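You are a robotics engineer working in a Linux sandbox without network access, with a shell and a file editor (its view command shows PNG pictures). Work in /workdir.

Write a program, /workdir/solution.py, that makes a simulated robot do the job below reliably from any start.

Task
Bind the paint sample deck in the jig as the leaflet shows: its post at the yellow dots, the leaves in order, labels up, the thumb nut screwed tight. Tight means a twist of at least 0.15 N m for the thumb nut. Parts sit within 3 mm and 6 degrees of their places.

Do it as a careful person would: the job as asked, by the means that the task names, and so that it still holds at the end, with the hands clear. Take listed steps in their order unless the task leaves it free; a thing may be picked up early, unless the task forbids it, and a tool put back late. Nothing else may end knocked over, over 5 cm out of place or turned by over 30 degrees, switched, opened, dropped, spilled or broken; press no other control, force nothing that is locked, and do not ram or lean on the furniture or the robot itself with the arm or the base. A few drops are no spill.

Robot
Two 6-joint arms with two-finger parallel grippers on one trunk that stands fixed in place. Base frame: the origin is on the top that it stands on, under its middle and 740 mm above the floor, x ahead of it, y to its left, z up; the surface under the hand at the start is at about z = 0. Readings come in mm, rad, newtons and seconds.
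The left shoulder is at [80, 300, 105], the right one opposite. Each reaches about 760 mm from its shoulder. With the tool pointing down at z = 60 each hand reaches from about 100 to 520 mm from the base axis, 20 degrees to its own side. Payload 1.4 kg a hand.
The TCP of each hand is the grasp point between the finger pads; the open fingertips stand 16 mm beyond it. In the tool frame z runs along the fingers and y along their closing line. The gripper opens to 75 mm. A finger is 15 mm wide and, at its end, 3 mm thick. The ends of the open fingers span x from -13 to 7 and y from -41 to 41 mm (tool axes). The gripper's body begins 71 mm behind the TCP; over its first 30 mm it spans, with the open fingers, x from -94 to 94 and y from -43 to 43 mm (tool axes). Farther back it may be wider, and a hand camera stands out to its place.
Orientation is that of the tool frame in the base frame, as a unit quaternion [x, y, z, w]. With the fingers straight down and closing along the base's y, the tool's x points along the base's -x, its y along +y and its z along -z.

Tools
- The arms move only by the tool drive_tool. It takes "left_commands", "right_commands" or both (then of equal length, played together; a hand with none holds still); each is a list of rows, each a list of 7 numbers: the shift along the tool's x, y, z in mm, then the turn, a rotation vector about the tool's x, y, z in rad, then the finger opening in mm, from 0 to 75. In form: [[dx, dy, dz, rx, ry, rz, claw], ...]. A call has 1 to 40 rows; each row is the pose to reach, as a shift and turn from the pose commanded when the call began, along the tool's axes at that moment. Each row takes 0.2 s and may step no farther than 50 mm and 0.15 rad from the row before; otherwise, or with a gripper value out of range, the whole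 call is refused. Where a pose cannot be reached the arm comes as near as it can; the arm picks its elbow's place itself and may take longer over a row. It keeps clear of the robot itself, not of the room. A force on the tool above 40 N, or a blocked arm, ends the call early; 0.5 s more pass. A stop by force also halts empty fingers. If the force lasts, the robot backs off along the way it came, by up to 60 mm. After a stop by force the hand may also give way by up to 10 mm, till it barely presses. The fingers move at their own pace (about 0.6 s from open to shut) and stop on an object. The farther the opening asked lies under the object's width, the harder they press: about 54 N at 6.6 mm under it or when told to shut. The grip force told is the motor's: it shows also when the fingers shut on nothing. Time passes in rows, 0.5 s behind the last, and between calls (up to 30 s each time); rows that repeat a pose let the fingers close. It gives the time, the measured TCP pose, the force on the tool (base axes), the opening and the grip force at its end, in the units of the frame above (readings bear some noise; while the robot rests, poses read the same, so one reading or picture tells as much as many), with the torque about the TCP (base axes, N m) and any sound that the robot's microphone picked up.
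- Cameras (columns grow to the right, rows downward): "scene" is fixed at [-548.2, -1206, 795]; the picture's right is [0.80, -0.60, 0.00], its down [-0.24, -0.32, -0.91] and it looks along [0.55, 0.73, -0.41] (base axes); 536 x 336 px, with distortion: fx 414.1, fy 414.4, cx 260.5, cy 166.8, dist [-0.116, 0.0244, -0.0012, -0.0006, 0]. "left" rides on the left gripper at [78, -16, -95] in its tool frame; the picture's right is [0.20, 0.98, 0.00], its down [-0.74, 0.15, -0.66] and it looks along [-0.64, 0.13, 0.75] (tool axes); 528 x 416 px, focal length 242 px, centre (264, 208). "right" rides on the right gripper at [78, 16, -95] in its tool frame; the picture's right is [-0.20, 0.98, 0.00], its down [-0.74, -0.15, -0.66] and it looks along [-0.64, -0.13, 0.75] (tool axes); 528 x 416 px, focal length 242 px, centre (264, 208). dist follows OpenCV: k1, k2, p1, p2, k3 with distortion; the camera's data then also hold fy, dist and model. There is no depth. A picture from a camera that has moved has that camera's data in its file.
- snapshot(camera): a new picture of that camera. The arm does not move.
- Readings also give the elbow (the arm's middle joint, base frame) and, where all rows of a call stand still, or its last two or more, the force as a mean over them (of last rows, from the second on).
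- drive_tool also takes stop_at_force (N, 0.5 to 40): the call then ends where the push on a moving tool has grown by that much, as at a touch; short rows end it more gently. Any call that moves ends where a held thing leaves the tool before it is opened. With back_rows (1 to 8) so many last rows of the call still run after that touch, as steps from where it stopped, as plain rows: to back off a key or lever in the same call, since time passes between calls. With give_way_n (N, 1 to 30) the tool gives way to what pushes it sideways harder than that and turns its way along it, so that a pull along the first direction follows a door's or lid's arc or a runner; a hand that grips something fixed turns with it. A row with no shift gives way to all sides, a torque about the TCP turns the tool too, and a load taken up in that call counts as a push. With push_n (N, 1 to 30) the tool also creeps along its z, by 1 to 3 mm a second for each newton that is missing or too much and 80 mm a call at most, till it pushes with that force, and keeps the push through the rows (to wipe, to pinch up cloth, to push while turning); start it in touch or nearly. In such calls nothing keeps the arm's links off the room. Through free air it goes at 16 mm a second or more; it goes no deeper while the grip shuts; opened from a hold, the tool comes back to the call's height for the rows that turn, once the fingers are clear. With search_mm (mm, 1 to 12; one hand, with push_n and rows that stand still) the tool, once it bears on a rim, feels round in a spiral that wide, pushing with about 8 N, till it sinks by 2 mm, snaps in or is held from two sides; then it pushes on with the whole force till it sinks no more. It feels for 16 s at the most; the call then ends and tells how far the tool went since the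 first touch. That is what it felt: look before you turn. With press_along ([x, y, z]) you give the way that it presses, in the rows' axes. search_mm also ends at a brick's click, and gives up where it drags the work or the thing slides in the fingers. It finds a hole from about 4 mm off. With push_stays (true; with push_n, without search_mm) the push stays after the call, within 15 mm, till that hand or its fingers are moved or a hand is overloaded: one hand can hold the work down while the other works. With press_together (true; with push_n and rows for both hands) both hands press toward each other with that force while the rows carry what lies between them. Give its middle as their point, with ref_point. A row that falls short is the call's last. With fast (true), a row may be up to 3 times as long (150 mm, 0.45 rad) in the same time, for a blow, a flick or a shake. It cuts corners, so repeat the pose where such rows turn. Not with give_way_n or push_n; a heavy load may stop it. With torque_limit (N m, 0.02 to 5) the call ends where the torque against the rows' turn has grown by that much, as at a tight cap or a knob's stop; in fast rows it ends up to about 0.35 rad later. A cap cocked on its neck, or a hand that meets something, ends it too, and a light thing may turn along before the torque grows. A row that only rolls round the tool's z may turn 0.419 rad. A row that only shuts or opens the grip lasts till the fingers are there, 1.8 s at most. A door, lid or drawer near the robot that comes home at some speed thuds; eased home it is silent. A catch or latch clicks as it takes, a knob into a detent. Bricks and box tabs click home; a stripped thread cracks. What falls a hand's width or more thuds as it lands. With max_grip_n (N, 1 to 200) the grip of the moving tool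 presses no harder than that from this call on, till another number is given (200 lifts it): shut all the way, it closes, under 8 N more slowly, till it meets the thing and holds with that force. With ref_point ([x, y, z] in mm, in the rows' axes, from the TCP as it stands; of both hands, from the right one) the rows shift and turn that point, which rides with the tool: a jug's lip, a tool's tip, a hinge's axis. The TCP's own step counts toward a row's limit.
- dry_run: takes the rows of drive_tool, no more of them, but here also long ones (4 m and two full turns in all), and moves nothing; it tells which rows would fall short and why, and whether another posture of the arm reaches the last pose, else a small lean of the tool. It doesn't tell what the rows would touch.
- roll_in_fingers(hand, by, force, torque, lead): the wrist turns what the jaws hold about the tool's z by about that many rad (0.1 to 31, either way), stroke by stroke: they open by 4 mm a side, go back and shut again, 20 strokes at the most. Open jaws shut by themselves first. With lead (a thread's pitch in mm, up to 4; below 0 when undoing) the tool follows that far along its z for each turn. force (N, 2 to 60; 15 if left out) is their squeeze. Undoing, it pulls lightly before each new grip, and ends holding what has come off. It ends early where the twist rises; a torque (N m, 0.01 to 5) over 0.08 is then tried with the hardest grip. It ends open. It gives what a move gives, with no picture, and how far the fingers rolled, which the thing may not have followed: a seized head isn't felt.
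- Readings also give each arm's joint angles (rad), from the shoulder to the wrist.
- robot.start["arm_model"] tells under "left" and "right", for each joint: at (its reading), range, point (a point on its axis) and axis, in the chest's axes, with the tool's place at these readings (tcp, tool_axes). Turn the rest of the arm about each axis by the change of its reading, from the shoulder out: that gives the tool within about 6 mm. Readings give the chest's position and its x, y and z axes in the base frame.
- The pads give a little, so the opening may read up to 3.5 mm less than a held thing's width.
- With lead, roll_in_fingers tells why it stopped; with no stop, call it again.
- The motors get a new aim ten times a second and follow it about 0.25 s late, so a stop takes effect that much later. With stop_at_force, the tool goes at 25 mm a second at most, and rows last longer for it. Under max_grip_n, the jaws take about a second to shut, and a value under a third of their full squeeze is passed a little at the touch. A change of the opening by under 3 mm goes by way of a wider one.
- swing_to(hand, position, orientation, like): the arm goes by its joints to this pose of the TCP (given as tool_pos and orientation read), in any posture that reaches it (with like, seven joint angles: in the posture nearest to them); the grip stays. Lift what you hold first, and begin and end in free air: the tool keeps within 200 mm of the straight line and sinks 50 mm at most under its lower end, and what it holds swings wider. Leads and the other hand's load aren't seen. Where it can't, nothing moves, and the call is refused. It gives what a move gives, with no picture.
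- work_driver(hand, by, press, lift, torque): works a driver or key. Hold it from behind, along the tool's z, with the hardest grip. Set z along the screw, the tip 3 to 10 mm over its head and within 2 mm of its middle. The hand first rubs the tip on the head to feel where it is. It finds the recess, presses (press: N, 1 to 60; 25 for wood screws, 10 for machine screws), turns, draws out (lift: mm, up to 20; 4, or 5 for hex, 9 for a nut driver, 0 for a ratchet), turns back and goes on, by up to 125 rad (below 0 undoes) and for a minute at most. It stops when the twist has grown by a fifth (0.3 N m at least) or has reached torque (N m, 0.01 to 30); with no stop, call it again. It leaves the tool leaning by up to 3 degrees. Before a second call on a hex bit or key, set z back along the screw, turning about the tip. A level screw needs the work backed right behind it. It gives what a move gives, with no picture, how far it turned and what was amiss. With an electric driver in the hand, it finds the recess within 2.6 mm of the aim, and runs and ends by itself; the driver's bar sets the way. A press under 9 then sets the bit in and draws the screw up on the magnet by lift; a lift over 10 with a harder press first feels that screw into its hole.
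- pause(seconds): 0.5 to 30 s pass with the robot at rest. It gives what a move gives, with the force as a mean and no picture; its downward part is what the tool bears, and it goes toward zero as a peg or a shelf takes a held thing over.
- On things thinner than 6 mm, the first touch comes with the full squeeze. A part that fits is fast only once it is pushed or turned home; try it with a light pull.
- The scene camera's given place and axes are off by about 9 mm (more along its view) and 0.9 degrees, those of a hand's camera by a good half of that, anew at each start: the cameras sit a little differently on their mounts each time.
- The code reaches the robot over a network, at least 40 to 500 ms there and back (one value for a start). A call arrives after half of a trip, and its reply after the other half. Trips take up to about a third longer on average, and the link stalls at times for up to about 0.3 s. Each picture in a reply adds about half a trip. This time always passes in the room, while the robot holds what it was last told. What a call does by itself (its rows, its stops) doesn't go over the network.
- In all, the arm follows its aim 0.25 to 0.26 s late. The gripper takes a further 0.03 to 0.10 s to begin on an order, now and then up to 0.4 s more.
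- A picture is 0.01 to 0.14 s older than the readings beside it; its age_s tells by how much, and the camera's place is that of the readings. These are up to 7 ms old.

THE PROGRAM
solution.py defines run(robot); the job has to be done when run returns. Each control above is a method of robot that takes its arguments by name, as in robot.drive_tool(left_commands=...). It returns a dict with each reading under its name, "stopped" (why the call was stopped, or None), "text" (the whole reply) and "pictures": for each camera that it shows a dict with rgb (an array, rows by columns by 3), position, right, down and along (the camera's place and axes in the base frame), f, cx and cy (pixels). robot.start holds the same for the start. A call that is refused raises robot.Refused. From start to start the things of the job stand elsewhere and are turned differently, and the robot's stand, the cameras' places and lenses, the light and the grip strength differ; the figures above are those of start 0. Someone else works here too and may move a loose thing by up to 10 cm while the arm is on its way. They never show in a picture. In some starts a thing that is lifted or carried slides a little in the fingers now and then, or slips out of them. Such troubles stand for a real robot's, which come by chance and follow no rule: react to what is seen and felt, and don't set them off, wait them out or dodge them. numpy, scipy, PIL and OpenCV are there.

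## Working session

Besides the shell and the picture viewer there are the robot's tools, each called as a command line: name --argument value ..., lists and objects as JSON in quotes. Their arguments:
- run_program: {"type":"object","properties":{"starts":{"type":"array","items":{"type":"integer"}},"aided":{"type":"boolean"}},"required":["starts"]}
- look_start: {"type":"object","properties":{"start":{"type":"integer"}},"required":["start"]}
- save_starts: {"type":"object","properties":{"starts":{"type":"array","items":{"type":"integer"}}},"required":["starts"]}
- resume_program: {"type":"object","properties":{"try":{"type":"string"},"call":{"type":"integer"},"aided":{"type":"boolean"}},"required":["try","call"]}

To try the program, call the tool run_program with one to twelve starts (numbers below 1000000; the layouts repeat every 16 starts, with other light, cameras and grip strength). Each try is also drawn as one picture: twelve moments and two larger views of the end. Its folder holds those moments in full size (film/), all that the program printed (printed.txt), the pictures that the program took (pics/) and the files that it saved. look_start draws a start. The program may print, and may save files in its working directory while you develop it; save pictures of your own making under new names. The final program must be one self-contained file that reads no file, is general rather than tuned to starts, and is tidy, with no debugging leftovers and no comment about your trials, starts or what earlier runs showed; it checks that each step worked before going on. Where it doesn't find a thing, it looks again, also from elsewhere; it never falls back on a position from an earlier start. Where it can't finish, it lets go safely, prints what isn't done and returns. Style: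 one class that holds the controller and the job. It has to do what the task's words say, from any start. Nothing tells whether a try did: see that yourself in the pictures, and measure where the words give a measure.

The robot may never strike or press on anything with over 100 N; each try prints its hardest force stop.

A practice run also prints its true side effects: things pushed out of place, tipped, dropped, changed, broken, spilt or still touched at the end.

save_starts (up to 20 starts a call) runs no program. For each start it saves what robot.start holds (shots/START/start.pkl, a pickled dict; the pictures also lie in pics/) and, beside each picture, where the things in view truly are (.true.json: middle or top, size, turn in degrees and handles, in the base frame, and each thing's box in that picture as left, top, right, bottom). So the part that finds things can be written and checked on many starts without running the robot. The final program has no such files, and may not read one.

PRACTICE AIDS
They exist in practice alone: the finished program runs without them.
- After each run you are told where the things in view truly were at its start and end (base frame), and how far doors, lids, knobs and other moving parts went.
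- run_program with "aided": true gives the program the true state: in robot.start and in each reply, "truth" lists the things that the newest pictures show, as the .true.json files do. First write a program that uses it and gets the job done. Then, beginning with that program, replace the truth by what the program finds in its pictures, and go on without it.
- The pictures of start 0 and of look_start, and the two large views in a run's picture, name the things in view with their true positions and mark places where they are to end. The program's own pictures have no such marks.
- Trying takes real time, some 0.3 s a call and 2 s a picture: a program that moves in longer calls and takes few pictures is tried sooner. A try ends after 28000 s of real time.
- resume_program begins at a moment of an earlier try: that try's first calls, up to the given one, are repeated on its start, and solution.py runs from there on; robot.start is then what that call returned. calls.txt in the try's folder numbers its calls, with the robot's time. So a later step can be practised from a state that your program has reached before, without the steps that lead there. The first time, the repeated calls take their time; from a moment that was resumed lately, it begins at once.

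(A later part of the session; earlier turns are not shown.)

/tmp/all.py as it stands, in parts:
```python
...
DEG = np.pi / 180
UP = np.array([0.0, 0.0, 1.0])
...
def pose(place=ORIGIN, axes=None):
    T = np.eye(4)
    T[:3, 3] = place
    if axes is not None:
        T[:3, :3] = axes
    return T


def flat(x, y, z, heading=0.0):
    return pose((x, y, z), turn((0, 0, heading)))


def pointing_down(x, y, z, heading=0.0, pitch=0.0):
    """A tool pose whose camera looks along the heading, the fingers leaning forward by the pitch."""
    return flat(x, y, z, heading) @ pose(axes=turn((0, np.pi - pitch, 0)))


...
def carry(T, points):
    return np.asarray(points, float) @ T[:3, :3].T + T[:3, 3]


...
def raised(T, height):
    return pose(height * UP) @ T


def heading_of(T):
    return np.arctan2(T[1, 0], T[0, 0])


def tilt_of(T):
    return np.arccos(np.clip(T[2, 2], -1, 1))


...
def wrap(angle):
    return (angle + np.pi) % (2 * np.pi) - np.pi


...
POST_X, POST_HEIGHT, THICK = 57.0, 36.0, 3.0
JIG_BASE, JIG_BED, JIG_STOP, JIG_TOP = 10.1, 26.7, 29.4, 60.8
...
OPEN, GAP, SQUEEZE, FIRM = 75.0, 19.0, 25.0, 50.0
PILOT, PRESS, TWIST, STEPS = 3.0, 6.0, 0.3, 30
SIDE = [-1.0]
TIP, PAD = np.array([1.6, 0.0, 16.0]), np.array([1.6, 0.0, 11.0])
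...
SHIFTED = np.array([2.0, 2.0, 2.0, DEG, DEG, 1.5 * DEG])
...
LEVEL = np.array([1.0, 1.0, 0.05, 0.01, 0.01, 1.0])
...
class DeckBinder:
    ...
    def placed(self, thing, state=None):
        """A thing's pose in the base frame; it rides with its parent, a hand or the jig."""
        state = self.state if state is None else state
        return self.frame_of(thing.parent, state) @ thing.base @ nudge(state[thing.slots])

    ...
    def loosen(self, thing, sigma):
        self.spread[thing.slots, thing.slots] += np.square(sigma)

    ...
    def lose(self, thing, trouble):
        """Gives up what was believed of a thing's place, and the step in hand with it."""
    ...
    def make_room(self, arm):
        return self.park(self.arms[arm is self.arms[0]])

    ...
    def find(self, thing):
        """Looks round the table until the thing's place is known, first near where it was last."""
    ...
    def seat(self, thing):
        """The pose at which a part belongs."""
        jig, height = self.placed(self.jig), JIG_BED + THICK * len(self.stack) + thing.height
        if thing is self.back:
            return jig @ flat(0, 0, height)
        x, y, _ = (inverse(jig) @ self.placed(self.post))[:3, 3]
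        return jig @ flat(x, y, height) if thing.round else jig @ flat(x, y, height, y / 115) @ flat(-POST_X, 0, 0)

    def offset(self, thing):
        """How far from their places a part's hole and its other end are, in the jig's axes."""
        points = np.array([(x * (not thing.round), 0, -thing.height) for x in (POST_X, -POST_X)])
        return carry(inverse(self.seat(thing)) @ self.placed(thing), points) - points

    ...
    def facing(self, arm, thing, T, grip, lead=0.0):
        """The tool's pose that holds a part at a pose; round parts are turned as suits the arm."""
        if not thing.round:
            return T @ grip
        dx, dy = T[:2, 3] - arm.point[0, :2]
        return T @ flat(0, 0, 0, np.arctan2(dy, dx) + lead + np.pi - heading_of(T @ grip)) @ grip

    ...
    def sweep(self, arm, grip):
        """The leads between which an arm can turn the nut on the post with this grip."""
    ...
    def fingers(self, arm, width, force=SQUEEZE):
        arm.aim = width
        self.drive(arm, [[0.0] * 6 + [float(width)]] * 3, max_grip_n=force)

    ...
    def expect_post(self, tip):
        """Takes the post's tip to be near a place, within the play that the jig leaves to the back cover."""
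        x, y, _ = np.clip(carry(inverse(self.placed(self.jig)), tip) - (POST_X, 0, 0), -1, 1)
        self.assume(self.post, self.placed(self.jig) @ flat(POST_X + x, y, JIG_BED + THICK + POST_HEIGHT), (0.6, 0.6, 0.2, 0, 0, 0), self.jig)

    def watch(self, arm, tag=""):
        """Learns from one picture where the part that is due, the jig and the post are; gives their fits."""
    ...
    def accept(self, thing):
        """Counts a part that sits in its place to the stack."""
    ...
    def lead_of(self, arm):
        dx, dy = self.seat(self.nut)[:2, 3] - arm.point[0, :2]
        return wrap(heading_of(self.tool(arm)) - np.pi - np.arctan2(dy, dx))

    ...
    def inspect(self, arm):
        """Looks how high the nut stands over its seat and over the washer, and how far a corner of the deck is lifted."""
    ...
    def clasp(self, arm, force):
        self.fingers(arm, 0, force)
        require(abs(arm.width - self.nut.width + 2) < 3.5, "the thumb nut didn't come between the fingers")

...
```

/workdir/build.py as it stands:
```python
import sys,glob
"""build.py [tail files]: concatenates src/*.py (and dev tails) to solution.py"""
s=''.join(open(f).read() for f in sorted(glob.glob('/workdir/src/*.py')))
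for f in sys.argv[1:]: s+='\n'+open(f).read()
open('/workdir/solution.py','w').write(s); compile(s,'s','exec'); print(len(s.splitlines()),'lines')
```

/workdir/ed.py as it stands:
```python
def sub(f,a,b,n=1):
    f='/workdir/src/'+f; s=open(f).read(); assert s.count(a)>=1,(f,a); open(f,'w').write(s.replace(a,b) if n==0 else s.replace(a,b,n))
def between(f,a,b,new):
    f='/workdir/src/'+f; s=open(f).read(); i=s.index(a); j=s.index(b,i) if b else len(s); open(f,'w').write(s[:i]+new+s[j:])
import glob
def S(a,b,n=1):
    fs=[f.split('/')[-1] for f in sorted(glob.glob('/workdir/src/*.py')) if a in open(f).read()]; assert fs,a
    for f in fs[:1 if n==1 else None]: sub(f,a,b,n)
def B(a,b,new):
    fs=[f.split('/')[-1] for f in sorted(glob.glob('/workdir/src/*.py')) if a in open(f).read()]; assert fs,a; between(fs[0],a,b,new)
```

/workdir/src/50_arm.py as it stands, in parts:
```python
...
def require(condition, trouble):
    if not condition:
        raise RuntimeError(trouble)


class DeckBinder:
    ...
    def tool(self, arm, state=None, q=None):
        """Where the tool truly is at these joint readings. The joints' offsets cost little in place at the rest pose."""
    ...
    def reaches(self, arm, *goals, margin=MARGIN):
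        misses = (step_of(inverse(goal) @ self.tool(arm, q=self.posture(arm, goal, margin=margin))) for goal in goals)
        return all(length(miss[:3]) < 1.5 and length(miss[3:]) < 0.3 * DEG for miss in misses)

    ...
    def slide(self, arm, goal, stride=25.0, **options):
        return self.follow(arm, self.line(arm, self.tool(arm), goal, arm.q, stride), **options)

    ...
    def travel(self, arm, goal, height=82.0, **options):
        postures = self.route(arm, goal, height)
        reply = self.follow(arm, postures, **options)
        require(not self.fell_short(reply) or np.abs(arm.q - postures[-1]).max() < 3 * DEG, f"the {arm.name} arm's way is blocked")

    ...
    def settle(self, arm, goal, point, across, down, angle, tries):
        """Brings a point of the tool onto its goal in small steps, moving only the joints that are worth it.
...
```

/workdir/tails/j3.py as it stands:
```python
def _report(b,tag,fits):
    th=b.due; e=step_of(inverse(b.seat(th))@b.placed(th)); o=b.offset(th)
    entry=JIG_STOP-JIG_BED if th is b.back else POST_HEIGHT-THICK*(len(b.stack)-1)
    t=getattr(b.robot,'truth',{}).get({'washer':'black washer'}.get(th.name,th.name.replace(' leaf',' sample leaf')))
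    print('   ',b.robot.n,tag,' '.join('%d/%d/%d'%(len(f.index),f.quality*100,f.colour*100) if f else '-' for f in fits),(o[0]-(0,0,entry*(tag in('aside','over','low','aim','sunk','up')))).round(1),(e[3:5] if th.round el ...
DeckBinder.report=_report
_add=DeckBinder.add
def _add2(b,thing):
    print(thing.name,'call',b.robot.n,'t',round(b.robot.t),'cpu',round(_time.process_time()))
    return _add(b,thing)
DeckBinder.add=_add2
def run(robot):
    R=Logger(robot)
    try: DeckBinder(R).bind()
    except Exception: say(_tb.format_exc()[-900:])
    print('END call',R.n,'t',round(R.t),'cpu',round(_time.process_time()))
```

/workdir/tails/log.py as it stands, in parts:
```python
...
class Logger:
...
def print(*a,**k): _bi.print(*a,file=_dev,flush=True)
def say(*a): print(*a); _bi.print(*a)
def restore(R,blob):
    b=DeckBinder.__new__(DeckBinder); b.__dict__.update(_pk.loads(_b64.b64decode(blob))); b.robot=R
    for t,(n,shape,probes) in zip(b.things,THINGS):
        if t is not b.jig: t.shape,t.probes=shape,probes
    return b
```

```bash
cd /workdir; grep -vE "tighten left|width" runs/033_start378/dev.txt | cut -c1-130 | head -150
```

```text
CYCLE 6 -1 0
      gap 0.8 lift 1.0
        wind 100 6 M 0.05 z 77.5 bac 330 50 45 -90 | fro 329 50 52 -90 | thu 387 50 63 -7
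        wind 10 6 M 0.11 z 76.6 bac 330 50 46 -90 | fro 329 50 52 -90 | thu 387 50 63 -95
        wind 110 0.0 M -0.06 z 76.9 bac 330 51 46 -90 | fro 329 51 52 -89 | thu 387 51 63 -93
      gap -0.3 lift 1.1
        wind 100 6 M 0.11 z 75.7 bac 330 50 46 -91 | fro 329 50 53 -89 | thu 387 50 64 -101
        wind 10 6 M 0.22 z 75.3 bac 332 50 51 -91 | fro 332 49 58 -89 | thu 390 49 64 179
        wind 110 0.0 M -0.11 z 76.6 bac 330 52 50 -89 | fro 330 52 56 -87 | thu 388 55 65 -168
      gap -0.8 lift 7.6
  UNDO
        wind -110 0.0 M 0.04 z 79.5 bac 330 52 50 -89 | fro 329 52 57 -87 | thu 387 55 66 -148
        wind 110 6 M -0.07 z 76.4 bac 325 50 48 -90 | fro 324 50 55 -89 | thu 382 50 64 50
      gap -0.8 lift 4.3
  UNDO
        wind -110 0.0 M 0.06 z 77.9 bac 325 50 48 -90 | fro 324 50 54 -90 | thu 382 50 64 50
        wind 110 6 M -0.08 z 76.0 bac 327 50 48 -90 | fro 327 51 55 -90 | thu 384 51 65 -87
      gap 0.8 lift 4.0
  UNDO
        wind -110 0.0 M 0.05 z 80.5 bac 327 50 48 -90 | fro 327 51 54 -90 | thu 384 50 65 -87
        wind 110 6 M -0.12 z 78.9 bac 327 50 48 -90 | fro 328 50 55 -90 | thu 385 50 66 136
      gap 0.9 lift 4.0
        wind 100 6 M 0.05 z 76.6 bac 328 49 48 -90 | fro 328 50 54 -91 | thu 385 49 65 129
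        wind 10 6 M 0.06 z 75.7 bac 328 50 48 -91 | fro 329 49 54 -91 | thu 386 49 65 40
        wind 110 0.0 M -0.1 z 78.3 bac 328 50 47 -91 | fro 329 50 54 -91 | thu 386 49 65 40
      gap 1.3 lift 3.8
        wind 100 6 M 0.05 z 77.1 bac 329 50 48 -90 | fro 329 50 54 -90 | thu 386 50 65 31
        wind 10 6 M 0.07 z 76.0 bac 330 50 48 -91 | fro 330 49 54 -91 | thu 387 49 65 -58
        wind 110 0.0 M -0.09 z 78.0 bac 330 50 47 -91 | fro 330 49 54 -91 | thu 387 49 65 -58
      gap 1.3 lift 4.0
        wind 100 6 M 0.08 z 77.0 bac 329 50 48 -91 | fro 330 50 54 -91 | thu 387 49 65 -67
        wind 10 6 M 0.1 z 76.0 bac 330 50 46 -91 | fro 331 49 53 -91 | thu 387 49 64 -157
        wind 110 0.0 M -0.08 z 77.7 bac 330 50 46 -91 | fro 331 50 52 -91 | thu 387 49 64 -157
      gap 1.1 lift 0.9
        wind 100 6 M 0.1 z 76.4 bac 329 50 46 -91 | fro 330 50 52 -91 | thu 386 49 64 -166
        wind 10 6 M 0.1 z 74.9 bac 330 50 46 -91 | fro 331 50 53 -91 | thu 387 49 64 104
        wind 110 0.0 M -0.03 z 77.9 bac 330 50 46 -91 | fro 331 50 52 -91 | thu 387 49 64 104
      gap 1.1 lift 1.2
        wind 100 6 M 0.08 z 75.3 bac 329 50 46 -90 | fro 330 50 52 -90 | thu 386 50 64 95
        wind 10 6 M 0.12 z 74.4 bac 330 50 46 -90 | fro 331 50 53 -90 | thu 388 50 63 5
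        wind 110 0.0 M -0.08 z 76.6 bac 330 50 45 -90 | fro 330 50 52 -90 | thu 387 50 63 5
      gap 0.6 lift 0.7
        wind 100 6 M 0.08 z 76.0 bac 330 50 45 -91 | fro 330 50 52 -91 | thu 387 50 63 -4
        wind 10 6 M 0.11 z 75.1 bac 330 50 46 -91 | fro 331 50 53 -90 | thu 388 50 63 -93
        wind 110 0.0 M -0.08 z 78.7 bac 330 50 45 -90 | fro 330 50 52 -89 | thu 387 50 63 -93
      gap -0.1 lift 1.1
        wind 100 6 M 0.2 z 76.6 bac 330 50 46 -91 | fro 330 50 52 -89 | thu 387 50 63 -97
  #90 STOP drive_tool stopped in row 22 (left hand): the torque grew by the amount asked; the commanded pose is now the measured o
        wind 10 6 M 0.01 z 76.4 bac 331 50 49 -91 | fro 332 50 56 -89 | thu 389 50 64 -174
        wind 110 0.0 M -0.06 z 76.5 bac 330 51 46 -90 | fro 331 51 53 -89 | thu 387 51 64 -166
      gap 0.1 lift 1.8
        wind 100 6 M 0.22 z 76.5 bac 330 51 48 -90 | fro 331 51 55 -89 | thu 387 51 64 -155
  #101 STOP drive_tool stopped in row 13 (left hand): the torque grew by the amount asked; the commanded pose is now the measured 
        wind 10 6 M -0.05 z 76.0 bac 331 50 51 -91 | fro 333 50 58 -88 | thu 390 50 64 -177
        wind 110 0.0 M -0.08 z 76.7 bac 331 52 50 -89 | fro 332 52 57 -87 | thu 389 54 65 -171
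      gap 0.3 lift 9.3
        wind 100 6 M 0.6 z 78.2 bac 332 51 51 -90 | fro 333 50 58 -88 | thu 389 52 66 -172
        wind 110 0.0 M -0.07 z 78.3 bac 332 52 51 -89 | fro 333 52 57 -87 | thu 389 54 65 -171
      gap 0.2 lift 5.1
  UNDO
        wind -110 0.0 M 0.05 z 79.8 bac 331 52 51 -89 | fro 332 52 57 -86 | thu 389 54 65 -171
        wind 110 6 M -0.09 z 76.3 bac 326 50 49 -90 | fro 327 51 55 -90 | thu 384 50 65 49
      gap -0.4 lift 4.1
        wind 100 6 M 0.12 z 74.8 bac 327 49 48 -90 | fro 328 50 54 -90 | thu 384 49 64 40
        wind 10 6 M 0.08 z 73.5 bac 328 50 48 -91 | fro 329 50 54 -90 | thu 385 49 64 -49
        wind 110 0.0 M -0.02 z 76.8 bac 328 50 47 -91 | fro 329 50 54 -90 | thu 385 49 64 -49
      gap -0.1 lift 4.0
        wind 100 6 M 0.07 z 75.8 bac 328 50 47 -91 | fro 329 50 54 -90 | thu 386 49 64 -58
        wind 10 6 M 0.19 z 74.5 bac 330 50 47 -91 | fro 331 50 54 -89 | thu 388 50 64 -137
        wind 110 0.0 M -0.05 z 75.5 bac 330 51 46 -90 | fro 331 51 53 -89 | thu 387 51 63 -133
      gap 0.4 lift 1.3
        wind 100 6 M 0.27 z 75.5 bac 330 50 47 -91 | fro 331 50 54 -89 | thu 387 50 64 -138
  #140 STOP drive_tool stopped in row 6 (left hand): the torque grew by the amount asked; the commanded pose is now the measured o
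        wind 10 6 M -0.05 z 75.4 bac 330 51 48 -91 | fro 331 51 55 -89 | thu 388 50 64 -155
        wind 110 0.0 M -0.05 z 77.1 bac 331 51 48 -90 | fro 331 51 55 -88 | thu 388 51 64 -154
      gap -0.6 lift 4.9
        wind 100 6 M 0.24 z 75.9 bac 331 51 48 -91 | fro 331 51 55 -89 | thu 388 51 64 -159
  #149 STOP drive_tool stopped in row 10 (left hand): the torque grew by the amount asked; the commanded pose is now the measured 
        wind 10 6 M 0.14 z 75.1 bac 331 50 49 -91 | fro 332 50 56 -89 | thu 389 50 64 -171
        wind 110 0.0 M -0.08 z 77.3 bac 331 50 49 -91 | fro 332 50 56 -88 | thu 389 51 64 -171
      gap 1.2 lift 4.2
        wind 100 6 M 0.55 z 76.1 bac 331 50 49 -91 | fro 332 50 55 -89 | thu 389 51 64 -178
        wind 110 0.0 M -0.06 z 77.1 bac 331 50 49 -90 | fro 332 51 55 -88 | thu 389 51 65 -179
      gap 0.9 lift 2.8
  UNDO
        wind -110 0.0 M 0.08 z 79.1 bac 331 51 48 -90 | fro 332 51 55 -88 | thu 388 51 65 -179
        wind 110 6 M -0.12 z 75.4 bac 330 49 46 -90 | fro 330 49 53 -90 | thu 387 48 64 40
      gap 0.4 lift 0.9
        wind 100 6 M 0.08 z 76.2 bac 329 49 46 -90 | fro 329 49 53 -90 | thu 386 49 64 31
        wind 10 6 M 0.11 z 74.8 bac 330 49 46 -91 | fro 330 50 52 -90 | thu 387 49 63 -58
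        wind 110 0.0 M -0.05 z 77.3 bac 330 49 45 -91 | fro 330 50 52 -90 | thu 387 49 63 -58
      gap 0.3 lift 0.8
        wind 100 6 M 0.19 z 75.9 bac 330 49 46 -91 | fro 330 50 52 -90 | thu 387 49 63 -68
  #181 STOP drive_tool stopped in row 12 (left hand): the torque grew by the amount asked; the commanded pose is now the measured 
        wind 10 6 M -0.1 z 75.7 bac 330 49 46 -90 | fro 331 49 53 -90 | thu 388 49 63 -106
        wind 110 0.0 M -0.03 z 75.4 bac 330 49 45 -90 | fro 330 49 52 -90 | thu 387 49 63 -107
      gap 0.4 lift 0.5
        wind 100 6 M 0.47 z 74.8 bac 330 49 46 -91 | fro 330 50 53 -90 | thu 387 48 63 -113
        wind 110 0.0 M -0.04 z 76.9 bac 330 49 45 -91 | fro 330 50 52 -90 | thu 387 49 63 -113
      gap 0.2 lift 0.7
RESULT 6 -1 bac 330 49 45 -91 | fro 330 50 52 -90 | thu 387 49 63 -113
   undone bac 330 49 46 -90 | fro 330 50 52 -89 | thu 387 50 64 49
CYCLE 6 1 202
      gap 0.4 lift 0.2
        wind 100 6 M 0.07 z 76.6 bac 330 50 46 -90 | fro 330 50 52 -90 | thu 387 49 63 40
        wind 10 6 M 0.12 z 76.2 bac 330 50 46 -90 | fro 330 50 53 -90 | thu 387 50 63 -50
        wind 110 0.0 M -0.06 z 78.1 bac 330 50 45 -90 | fro 330 50 52 -90 | thu 387 50 63 -50
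      gap -0.6 lift 1.5
        wind 100 6 M 0.04 z 76.4 bac 330 50 45 -90 | fro 330 50 52 -90 | thu 387 50 63 -59
        wind 10 6 M 0.12 z 75.3 bac 331 50 46 -91 | fro 331 50 52 -89 | thu 388 49 63 -139
        wind 110 0.0 M -0.07 z 77.6 bac 331 50 46 -91 | fro 331 50 52 -89 | thu 388 49 63 -139
      gap -0.1 lift 1.0
        wind 100 6 M 0.22 z 76.0 bac 330 50 46 -91 | fro 330 49 52 -90 | thu 387 49 63 -140
  #226 STOP drive_tool stopped in row 10 (left hand): the torque grew by the amount asked; the commanded pose is now the measured 
        wind 10 6 M 0.06 z 75.8 bac 331 50 46 -91 | fro 331 50 53 -89 | thu 388 49 63 -172
        wind 110 0.0 M -0.09 z 78.6 bac 331 50 46 -90 | fro 331 51 53 -89 | thu 388 51 63 -170
      gap -0.4 lift 1.6
        wind 100 6 M 0.26 z 77.6 bac 331 50 46 -91 | fro 331 50 53 -89 | thu 388 50 64 -179
  #235 STOP drive_tool stopped in row 16 (left hand): the torque grew by the amount asked; the commanded pose is now the measured 
        wind 10 6 M 0.03 z 77.3 bac 331 49 46 -91 | fro 331 49 53 -90 | thu 388 49 64 127
        wind 110 0.0 M -0.04 z 78.6 bac 331 50 47 -91 | fro 331 51 54 -89 | thu 388 51 64 134
      gap -1.4 lift 3.8
  UNDO
        wind -110 0.0 M 0.07 z 79.5 bac 330 51 48 -90 | fro 330 51 55 -88 | thu 387 53 65 152
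  #245 STOP drive_tool stopped in row 18 (left hand): the held thing left the tool; the commanded pose is now the measured one
        wind 110 6 M 0.06 z 74.8 bac 328 9 46 -60 | fro 329 10 54 -58 | thu 377 38 65 -172
        ~~~~~~~~~~~~^^^^^
  File "solution.py", line 1411, in inspect
    self.lose(self.nut, "isn't on the post")
    ~~~~~~~~~^^^^^^^^^^^^^^^^^^^^^^^^^^^^^^^
  File "solution.py", line 947, in lose
    raise RuntimeError(f"the {thing.name} {trouble}")
RuntimeError: the thumb nut isn't on the post

CYCLE 6 2.5 249
                 ~~~~~~~~~^^
  File "solution.py", line 1442, in tighten
    self.lose(self.jig, "isn't where it was")
    ~~~~~~~~~^^^^^^^^^^^^^^^^^^^^^^^^^^^^^^^^
  File "solution.py", line 947, in lose
    raise RuntimeError(f"the {thing.name} {trouble}")
RuntimeError: the jig isn't where it was

CYCLE 11 -1 253
      gap -0.5 lift 2.8
  UNDO
        wind -110 0.0 M 0.05 z 80.3 bac 328 9 46 -60 | fro 329 10 54 -58 | thu 377 38 65 -172
  #264 STOP drive_tool stopped in row 17 (left hand): the held thing left the tool; the commanded pose is now the measured one
        wind 110 11 M 0.06 z 77.9 bac 332 -2 46 -51 | fro 332 -2 54 -48 | thu 376 34 65 -163
      gap 0.6 lift 3.5
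```

```bash
cd /workdir; cat > e53.py <<'E'
from ed import *
S('''    def wind(self, arm, grip, last, height, press=0.0, stride=8 * DEG, **options):''','''    def wind(self, arm, grip, last, height, press=0.0, **options):''')
S('''int(abs(last - first) / stride) + 2)[1:]:''','''int(abs(last - first) / (8 * DEG)) + 2)[1:]:''')
S('''    def lead_of(self, arm):
        dx, dy = self.seat(self.nut)[:2, 3] - arm.point[0, :2]
        return wrap(heading_of(self.tool(arm)) - np.pi - np.arctan2(dy, dx))
''','''    def lead_of(self, arm, heading):
        """The lead at which the camera looks along a heading while the tool is at the post."""
        dx, dy = self.seat(self.nut)[:2, 3] - arm.point[0, :2]
        return wrap(heading - np.arctan2(dy, dx))
''')
S("first, place, postures = self.lead_of(arm), raised","first, place, postures = self.lead_of(arm, heading_of(self.tool(arm)) - np.pi), raised")
B('''    def clasp(self, arm, force):''','''    # ------------------------------------------------------------ the job''','''    def press_home(self, arm):
        """Presses the label end of the deck down between the guides."""
        print("  HOME")  # DEV
        place = self.placed(self.jig) @ flat(-45, 0, JIG_BED + THICK * (len(self.stack) - 1))
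        goals = (self.facing(arm, self.nut, place, pointing_down(0, 0, 0, 0, pitch * DEG) @ pose(-TIP)) for pitch in range(0, 31, 5))
        goal = next((goal for goal in goals if self.reaches(arm, goal, raised(goal, 25))), None)
        require(goal is not None, "the deck is wedged in the jig")
        self.travel(arm, raised(goal, 15))
        self.fingers(arm, 0)
        self.slide(arm, raised(goal, -14), 3, touching=True)
        self.slide(arm, raised(goal, 25), 8)

    def tighten(self):
        """Turns the nut down stroke by stroke, until it lies on the washer and withstands the twist.

        A wrist that yields to the twist pushes the nut aside. The last strokes are short, and lie where that doesn't tip the deck.
        """
        nut, opening = self.nut, self.nut.width + GAP - 4
        grips = [pointing_down(0, 0, -10, 0, pitch * DEG) @ pose(-TIP * UP) for pitch in (0, 3, 6, 10, 15, 20, 25, 30)]
        (first, last), arm, grip = max(((self.sweep(arm, grip), arm, grip) for grip in grips for arm in self.arms),
                                       key=lambda option: option[0][0] - option[0][1] + tilt_of(option[2]))
        print("  tighten", arm.name, first / DEG, last / DEG, round(180 - tilt_of(grip) / DEG))  # DEV
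        require(first - last > 30 * DEG, "the thumb nut can't be turned where it is")
        half = min(45 * DEG, (first - last) / 2)
        middle = np.clip(self.lead_of(arm, heading_of(self.placed(self.jig)) + SIDE[1] * DEG), last + half, first - half)

        def goal(height):
            return self.facing(arm, nut, raised(self.seat(nut), height), grip, first)

        self.make_room(arm)
        self.travel(arm, goal(28), width=opening)
        self.loosen(self.jig, SHIFTED * LEVEL)
        if not self.watch(arm, "above")[1]:
            self.lose(self.jig, "isn't where it was")
        self.slide(arm, goal(max(self.offset(nut)[0, 2], 0.0)), 4)
        lookout, idle, lifts = first, [], []
        for _ in range(16 + int(6 * 2 * np.pi / (first - last))):
            height, gap, lift = self.inspect(arm)
            print("      gap", round(gap, 1), "lift", round(lift, 1))  # DEV
            if gap < 1.7 and first != middle + half:
                first, last = middle + half, middle - half
                self.expect_post(carry(self.placed(self.jig), (POST_X + SIDE[0], SIDE[0], 0)))
                self.wind(arm, grip, first, height)
                continue
            self.settle(arm, goal(height), TIP * UP, 1.2, 2.0, 2 * DEG, 3)
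            self.fingers(arm, 0, FIRM if gap < 3.5 else SQUEEZE)
            require(abs(arm.width - nut.width + 2) < 3.5, "the thumb nut didn't come between the fingers")
            twist = -self.wind(arm, grip, first - 10 * DEG, height, PRESS) - max(idle, default=0.15) if gap < 3.5 else 0.0
            print("      width", arm.width, "twist", round(twist, 2), "idle", np.round(idle[-1:], 2))  # DEV
            if twist < 0.8 * TWIST:
                self.wind(arm, grip, last, height, PRESS, torque_limit=float(np.clip(TWIST - twist, 0.15, TWIST)))
            self.fingers(arm, opening)
            if twist >= 0.8 * TWIST:
                self.wind(arm, grip, lookout, height + 2)
                lift = self.inspect(arm)[2]
                print("      final lift", round(lift, 1))  # DEV
                self.slide(arm, raised(self.tool(arm), 45), 8)
                return self.accept(nut) if lift < 2.2 else self.press_home(arm)
            idle.append(abs(self.wind(arm, grip, first, height)))
        raise RuntimeError("the thumb nut doesn't get tight")

''')
S("SIDE = [-1.0]","SIDE = [-1.0, -60]")
E
python3 e53.py; cat > tails/m1.py <<'E'
def _state(R):
    t=R.truth; return ' | '.join('%s %s %d'%(k[:3],' '.join(str(int(v)) for v in t[k]['centre']),t[k]['yaw']) for k in ('back cover','front cover','thumb nut'))
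def run(robot):
    global PRESS
    R=Logger(robot); b=restore(R,BLOB); b.front=b.parts[-3]; b.readings=robot.start; arm=b.arms[0]
    w0=b.wind
    def wind(arm,grip,last,height,press=0.0,*a,**k):
        m=w0(arm,grip,last,height,press,*a,**k); print('        wind',round(last/DEG),press,'M',round(-m,2),'z',R.last['left_tool_pos'][2],_state(R)); return m
    b.wind=wind; b.report=lambda *a:None
    grip=pointing_down(0,0,-10,0,0)@pose(-TIP*UP)
    for press,side,h in [(6,-1,-60),(10,-1,-60),(6,-1,-85),(10,-1,-85),(10,1,30),(10,-1,30)]*3:
        PRESS=press; SIDE[:]=side,h; print('CYCLE',press,side,h,R.n)
        try:
            for _ in range(4):
                if b.nut not in b.stack: b.find(b.jig); b.find(b.nut); b.tighten(); print('   after',_state(R))
            print('RESULT',press,side,h,_state(R)); b.stack.pop()
            b.expect_post(carry(b.placed(b.jig),(POST_X,0,0)))
            b.slide(arm,b.facing(arm,b.nut,raised(b.seat(b.nut),1),grip,110*DEG),4)
            w0(arm,grip,-10*DEG,1); b.fingers(arm,0,FIRM); w0(arm,grip,110*DEG,1,12,torque_limit=.9); b.slide(arm,b.tool(arm)); b.fingers(arm,41); print('   undone',_state(R))
        except Exception: say(_tb.format_exc()[-100:])
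E
python3 build.py tails/log.py tails/j3.py tails/blob.py tails/m1.py
```

```text
1601 lines
```

resume_program --try "032_start378" --call 420 --aided true

```text
start 378: the program ran to its end; ended at 1522 s after 554 calls; force stops 0; side effects: swatch front is still touched; picture: runs/034_start378/film.png
truly, at the start (base frame, mm): binding jig middle [330.0, 50.0, 31.0], turned -90.0 degrees; back cover middle [453.0, -213.0, 38.0], turned 180.0 degrees; purple sample leaf middle [339.0, 311.0, 20.0], turned -96.0 degrees; blue sample leaf middle [385.0, -213.0, 20.0], turned 180.0 degrees; teal sample leaf middle [353.0, 446.0, 20.0], turned -96.0 degrees; green sample leaf middle [325.0, 175.0, 20.0], turned -96.0 degrees; yellow sample leaf middle [521.0, -213.0, 20.0], turned 180.0 degrees; orange sample leaf middle [346.0, 378.0, 20.0], turned -96.0 degrees; red sample leaf middle [332.0, 243.0, 20.0], turned -96.0 degrees; front cover middle [317.0, -213.0, 20.0], turned 180.0 degrees; thumb nut middle [220.0, -308.0, 8.0], turned -68.0 degrees; leaf board middle [339.0, 311.0, 9.0], turned -96.0 degrees; cover board middle [385.0, -213.0, 12.0], turned 180.0 degrees; blue printed t-shirt middle [415.0, -437.0, 37.0], its own corners (two of the hem, then the upper outer ends) [[335.0, -445.0, 6.0], [408.0, -429.0, 5.0], [461.0, -537.0, 5.0], [359.0, -367.0, 5.0]], the middle of its top edge [507.0, -461.0, 6.0], 20% lying open; shirt tub middle [420.0, -450.0, 45.0], turned -90.0 degrees; sample deck leaflet middle [570.0, 129.0, 133.0], turned -94.0 degrees
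truly, at the end (base frame, mm): binding jig middle [330.0, 50.0, 31.0], turned -90.0 degrees; back cover middle [330.0, 51.0, 47.0], turned -91.0 degrees; purple sample leaf middle [330.0, 50.0, 33.0], turned -91.0 degrees; blue sample leaf middle [330.0, 50.0, 36.0], turned -91.0 degrees; teal sample leaf middle [330.0, 50.0, 39.0], turned -91.0 degrees; green sample leaf middle [330.0, 50.0, 42.0], turned -91.0 degrees; yellow sample leaf middle [330.0, 50.0, 45.0], turned -90.0 degrees; orange sample leaf middle [330.0, 51.0, 48.0], turned -90.0 degrees; red sample leaf middle [330.0, 51.0, 51.0], turned -90.0 degrees; front cover middle [329.0, 51.0, 54.0], turned -88.0 degrees; black washer middle [387.0, 50.0, 57.0], turned 161.0 degrees; thumb nut middle [387.0, 52.0, 65.0], turned 169.0 degrees; sample deck leaflet middle [570.0, 129.0, 133.0], turned -94.0 degrees; cover board middle [384.0, -213.0, 12.0], turned 180.0 degrees; blue printed t-shirt middle [415.0, -437.0, 37.0], its own corners (two of the hem, then the upper outer ends) [[335.0, -445.0, 6.0], [408.0, -429.0, 5.0], [461.0, -537.0, 5.0], [359.0, -367.0, 5.0]], the middle of its top edge [507.0, -461.0, 6.0], 20% lying open; leaf board middle [339.0, 311.0, 9.0], turned -96.0 degrees
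    raise RuntimeError(f"the {thing.name} {trouble}")
RuntimeError: the thumb nut isn't on the post

    raise RuntimeError(f"the {thing.name} {trouble}")
RuntimeError: the thumb nut isn't on the post

, line 484, in require
    raise RuntimeError(trouble)
RuntimeError: the thumb nut isn't to be seen

, line 484, in require
    raise RuntimeError(trouble)
RuntimeError: the thumb nut isn't to be seen

, line 484, in require
    raise RuntimeError(trouble)
RuntimeError: the thumb nut isn't to be seen

    raise RuntimeError(f"the {thing.name} {trouble}")
RuntimeError: the thumb nut isn't on the post

    raise RuntimeError(f"the {thing.name} {trouble}")
RuntimeError: the thumb nut isn't on the post

    raise RuntimeError(f"the {thing.name} {trouble}")
RuntimeError: the thumb nut isn't on the post

, line 484, in require
    raise RuntimeError(trouble)
RuntimeError: the thumb nut isn't to be seen

    raise RuntimeError(f"the {thing.name} {trouble}")
RuntimeError: the thumb nut isn't on the post

    raise RuntimeError(f"the {thing.name} {trouble}")
RuntimeError: the thumb nut isn't on the post

    raise RuntimeError(f"the {thing.name} {trouble}")
RuntimeError: the thumb nut isn't on the post

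, line 484, in require
    raise RuntimeError(trouble)
RuntimeError: the thumb nut isn't to be seen

    raise RuntimeError(f"the {thing.name} {trouble}")
RuntimeError: the thumb nut isn't on the post

    raise RuntimeError(f"the {thing.name} {trouble}")
RuntimeError: the thumb nut isn't on the post

    raise RuntimeError(f"the {thing.name} {trouble}")
RuntimeError: the thumb nut isn't on the post
```

```bash
cd /workdir; grep -vE "tighten left|width|STOP|wind .* 0.0 M|after" runs/034_start378/dev.txt | cut -c1-110 | sed 's/^ *//' | head -120; grep -E "RESULT|HOME|final" runs/034_start378/dev.txt
```

```text
CYCLE 6 -1 -60 0
gap 0.8 lift 0.8
gap -0.6 lift 1.4
wind 12 6 M 0.1 z 77.0 bac 331 50 45 -91 | fro 330 50 52 -90 | thu 388 49 63 -11
wind -68 6 M 0.11 z 78.8 bac 331 50 46 -91 | fro 330 50 52 -90 | thu 388 49 63 -89
gap -0.1 lift 1.0
wind 12 6 M 0.12 z 76.2 bac 331 50 46 -91 | fro 330 50 52 -90 | thu 388 50 63 -93
wind -68 6 M 0.22 z 78.4 bac 331 50 46 -91 | fro 330 50 53 -89 | thu 388 50 63 -169
gap -0.9 lift 2.0
wind 12 6 M 0.24 z 74.9 bac 330 51 48 -91 | fro 330 51 54 -89 | thu 388 51 64 -157
wind -68 6 M -0.03 z 76.2 bac 330 51 47 -91 | fro 330 50 53 -89 | thu 387 51 64 162
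gap 1.0 lift 1.8
wind 12 6 M 0.34 z 78.4 bac 330 51 49 -91 | fro 329 51 56 -89 | thu 387 52 67 168
final lift 7.2
HOME
gap 0.1 lift 3.8
gap -0.4 lift 3.2
wind 12 6 M 0.46 z 78.7 bac 330 51 48 -91 | fro 329 51 56 -88 | thu 387 52 66 168
final lift 5.7
HOME
gap -0.7 lift 5.9
gap -0.9 lift 3.4
wind 12 6 M 0.56 z 76.8 bac 330 51 47 -91 | fro 329 51 55 -88 | thu 387 52 66 168
final lift 5.9
HOME
gap -0.0 lift 5.4
gap -0.6 lift 3.2
wind 12 6 M 0.54 z 78.9 bac 330 51 48 -91 | fro 329 51 56 -88 | thu 387 52 66 168
final lift 5.6
HOME
RESULT 6 -1 -60 bac 330 52 47 -91 | fro 329 51 55 -88 | thu 387 53 66 169
undone bac 332 50 50 -90 | fro 332 49 58 -87 | thu 390 50 65 169
CYCLE 10 -1 -60 105
gap 0.5 lift 7.5
gap 1.2 lift 4.7
wind 12 10 M 0.53 z 78.1 bac 332 50 50 -91 | fro 331 49 58 -88 | thu 390 49 65 168
final lift 5.9
HOME
gap 0.7 lift 7.5
gap 0.3 lift 6.4
wind 12 10 M 0.66 z 77.1 bac 331 51 47 -91 | fro 330 51 55 -88 | thu 388 52 66 168
final lift 5.3
HOME
gap 2.6 lift 5.1
wind 100 10 M 0.23 z 76.4 bac 331 51 49 -91 | fro 330 50 57 -88 | thu 388 51 66 169
wind -110 10 M -0.21 z 76.0 bac 331 50 49 -91 | fro 331 50 57 -88 | thu 389 50 65 168
gap 2.2 lift 5.9
wind 100 10 M 0.26 z 77.3 bac 331 51 49 -91 | fro 331 51 57 -88 | thu 389 51 66 168
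wind -110 10 M -0.1 z 76.8 bac 331 50 49 -91 | fro 331 50 57 -88 | thu 389 50 65 168
gap 2.8 lift 5.9
wind 100 10 M 0.22 z 76.3 bac 331 51 49 -91 | fro 331 51 57 -88 | thu 389 52 66 168
wind -110 10 M -0.16 z 75.7 bac 332 50 49 -91 | fro 331 49 57 -88 | thu 389 50 65 168
gap 1.2 lift 6.8
gap 4.1 lift 2.2
wind -68 10 M 0.08 z 77.3 bac 329 51 49 -91 | fro 329 50 57 -88 | thu 387 50 66 168
gap 4.7 lift 1.6
wind -68 10 M -0.04 z 76.0 bac 329 50 49 -91 | fro 329 49 57 -88 | thu 387 49 65 168
gap 4.8 lift 1.5
wind -68 10 M -0.08 z 74.7 bac 329 50 49 -91 | fro 328 49 56 -88 | thu 387 49 64 168
gap 4.5 lift 1.7
wind -68 10 M -0.07 z 76.6 bac 328 50 49 -91 | fro 328 50 56 -88 | thu 386 50 65 168
gap 4.7 lift 1.6
wind -68 10 M -0.06 z 76.9 bac 328 50 49 -91 | fro 328 50 56 -88 | thu 386 50 65 168
gap 4.7 lift 1.6
wind -68 10 M -0.11 z 78.0 bac 328 51 48 -91 | fro 327 50 56 -88 | thu 385 50 65 169
gap 4.3 lift 1.9
wind -68 10 M -0.11 z 77.9 bac 328 50 48 -91 | fro 327 50 56 -88 | thu 385 50 65 168
gap 5.3 lift 0.4
wind -68 10 M -0.12 z 77.4 bac 328 51 48 -91 | fro 327 50 56 -88 | thu 385 50 65 169
gap 4.2 lift 1.8
wind -68 10 M -0.05 z 76.2 bac 328 50 49 -91 | fro 327 50 57 -88 | thu 385 50 65 169
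gap 4.6 lift 1.5
wind -68 10 M 0.06 z 77.6 bac 327 50 49 -91 | fro 327 50 57 -88 | thu 385 50 65 169
gap 5.0 lift 2.0
wind -68 10 M -0.1 z 76.8 bac 327 50 48 -91 | fro 327 50 56 -88 | thu 385 50 65 169
gap 4.9 lift 1.6
wind -68 10 M -0.11 z 78.2 bac 327 50 48 -91 | fro 326 50 56 -88 | thu 384 50 65 169
gap 5.7 lift 0.4
wind -68 10 M -0.02 z 76.7 bac 327 50 48 -91 | fro 326 50 56 -88 | thu 384 50 65 169
gap -0.2 lift 8.4
wind 12 10 M 0.55 z 76.6 bac 327 50 49 -91 | fro 326 49 56 -88 | thu 384 49 65 168
final lift 9.3
HOME
gap 2.2 lift 6.3
wind 100 10 M 0.21 z 79.2 bac 331 51 48 -91 | fro 330 50 56 -88 | thu 388 51 65 169
wind -110 10 M -0.21 z 79.3 bac 331 50 49 -91 | fro 331 50 57 -88 | thu 389 50 65 169
gap 2.0 lift 5.2
wind 100 10 M 0.25 z 77.8 bac 331 51 48 -91 | fro 330 50 56 -88 | thu 388 50 65 169
wind -110 10 M -0.18 z 77.8 bac 331 50 49 -91 | fro 331 50 57 -88 | thu 389 50 65 169
gap 1.8 lift 8.6
wind 100 10 M 0.21 z 78.0 bac 331 51 48 -91 | fro 331 50 56 -88 | thu 389 51 65 169
wind -110 10 M -0.18 z 77.8 bac 331 50 49 -91 | fro 331 50 57 -88 | thu 389 50 65 169
gap 2.8 lift 5.0
wind 100 10 M 0.18 z 77.8 bac 331 51 48 -91 | fro 330 50 56 -88 | thu 388 51 65 169
wind -110 10 M -0.09 z 77.6 bac 331 50 49 -91 | fro 331 50 56 -88 | thu 389 50 65 169
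gap 0.6 lift 7.6
gap 0.3 lift 6.8
wind 12 10 M 0.48 z 78.2 bac 330 51 48 -91 | fro 329 50 56 -88 | thu 387 51 65 169
final lift 7.2
HOME
RESULT 10 -1 -60 bac 330 51 47 -91 | fro 329 51 55 -88 | thu 387 52 66 169
undone bac 331 51 47 -91 | fro 330 51 54 -88 | thu 388 52 65 169
CYCLE 6 -1 -85 370
raise RuntimeError(f"the {thing.name} {trouble}")
RuntimeError: the thumb nut isn't on the post

CYCLE 10 -1 -85 374
raise RuntimeError(f"the {thing.name} {trouble}")
RuntimeError: the thumb nut isn't on the post

CYCLE 10 1 30 380
, line 484, in require
raise RuntimeError(trouble)
RuntimeError: the thumb nut isn't to be seen

CYCLE 10 -1 30 404
, line 484, in require
raise RuntimeError(trouble)
RuntimeError: the thumb nut isn't to be seen

      final lift 7.2
  HOME
      final lift 5.7
  HOME
      final lift 5.9
  HOME
      final lift 5.6
  HOME
RESULT 6 -1 -60 bac 330 52 47 -91 | fro 329 51 55 -88 | thu 387 53 66 169
      final lift 5.9
  HOME
      final lift 5.3
  HOME
      final lift 9.3
  HOME
      final lift 7.2
  HOME
RESULT 10 -1 -60 bac 330 51 47 -91 | fro 329 51 55 -88 | thu 387 52 66 169
```

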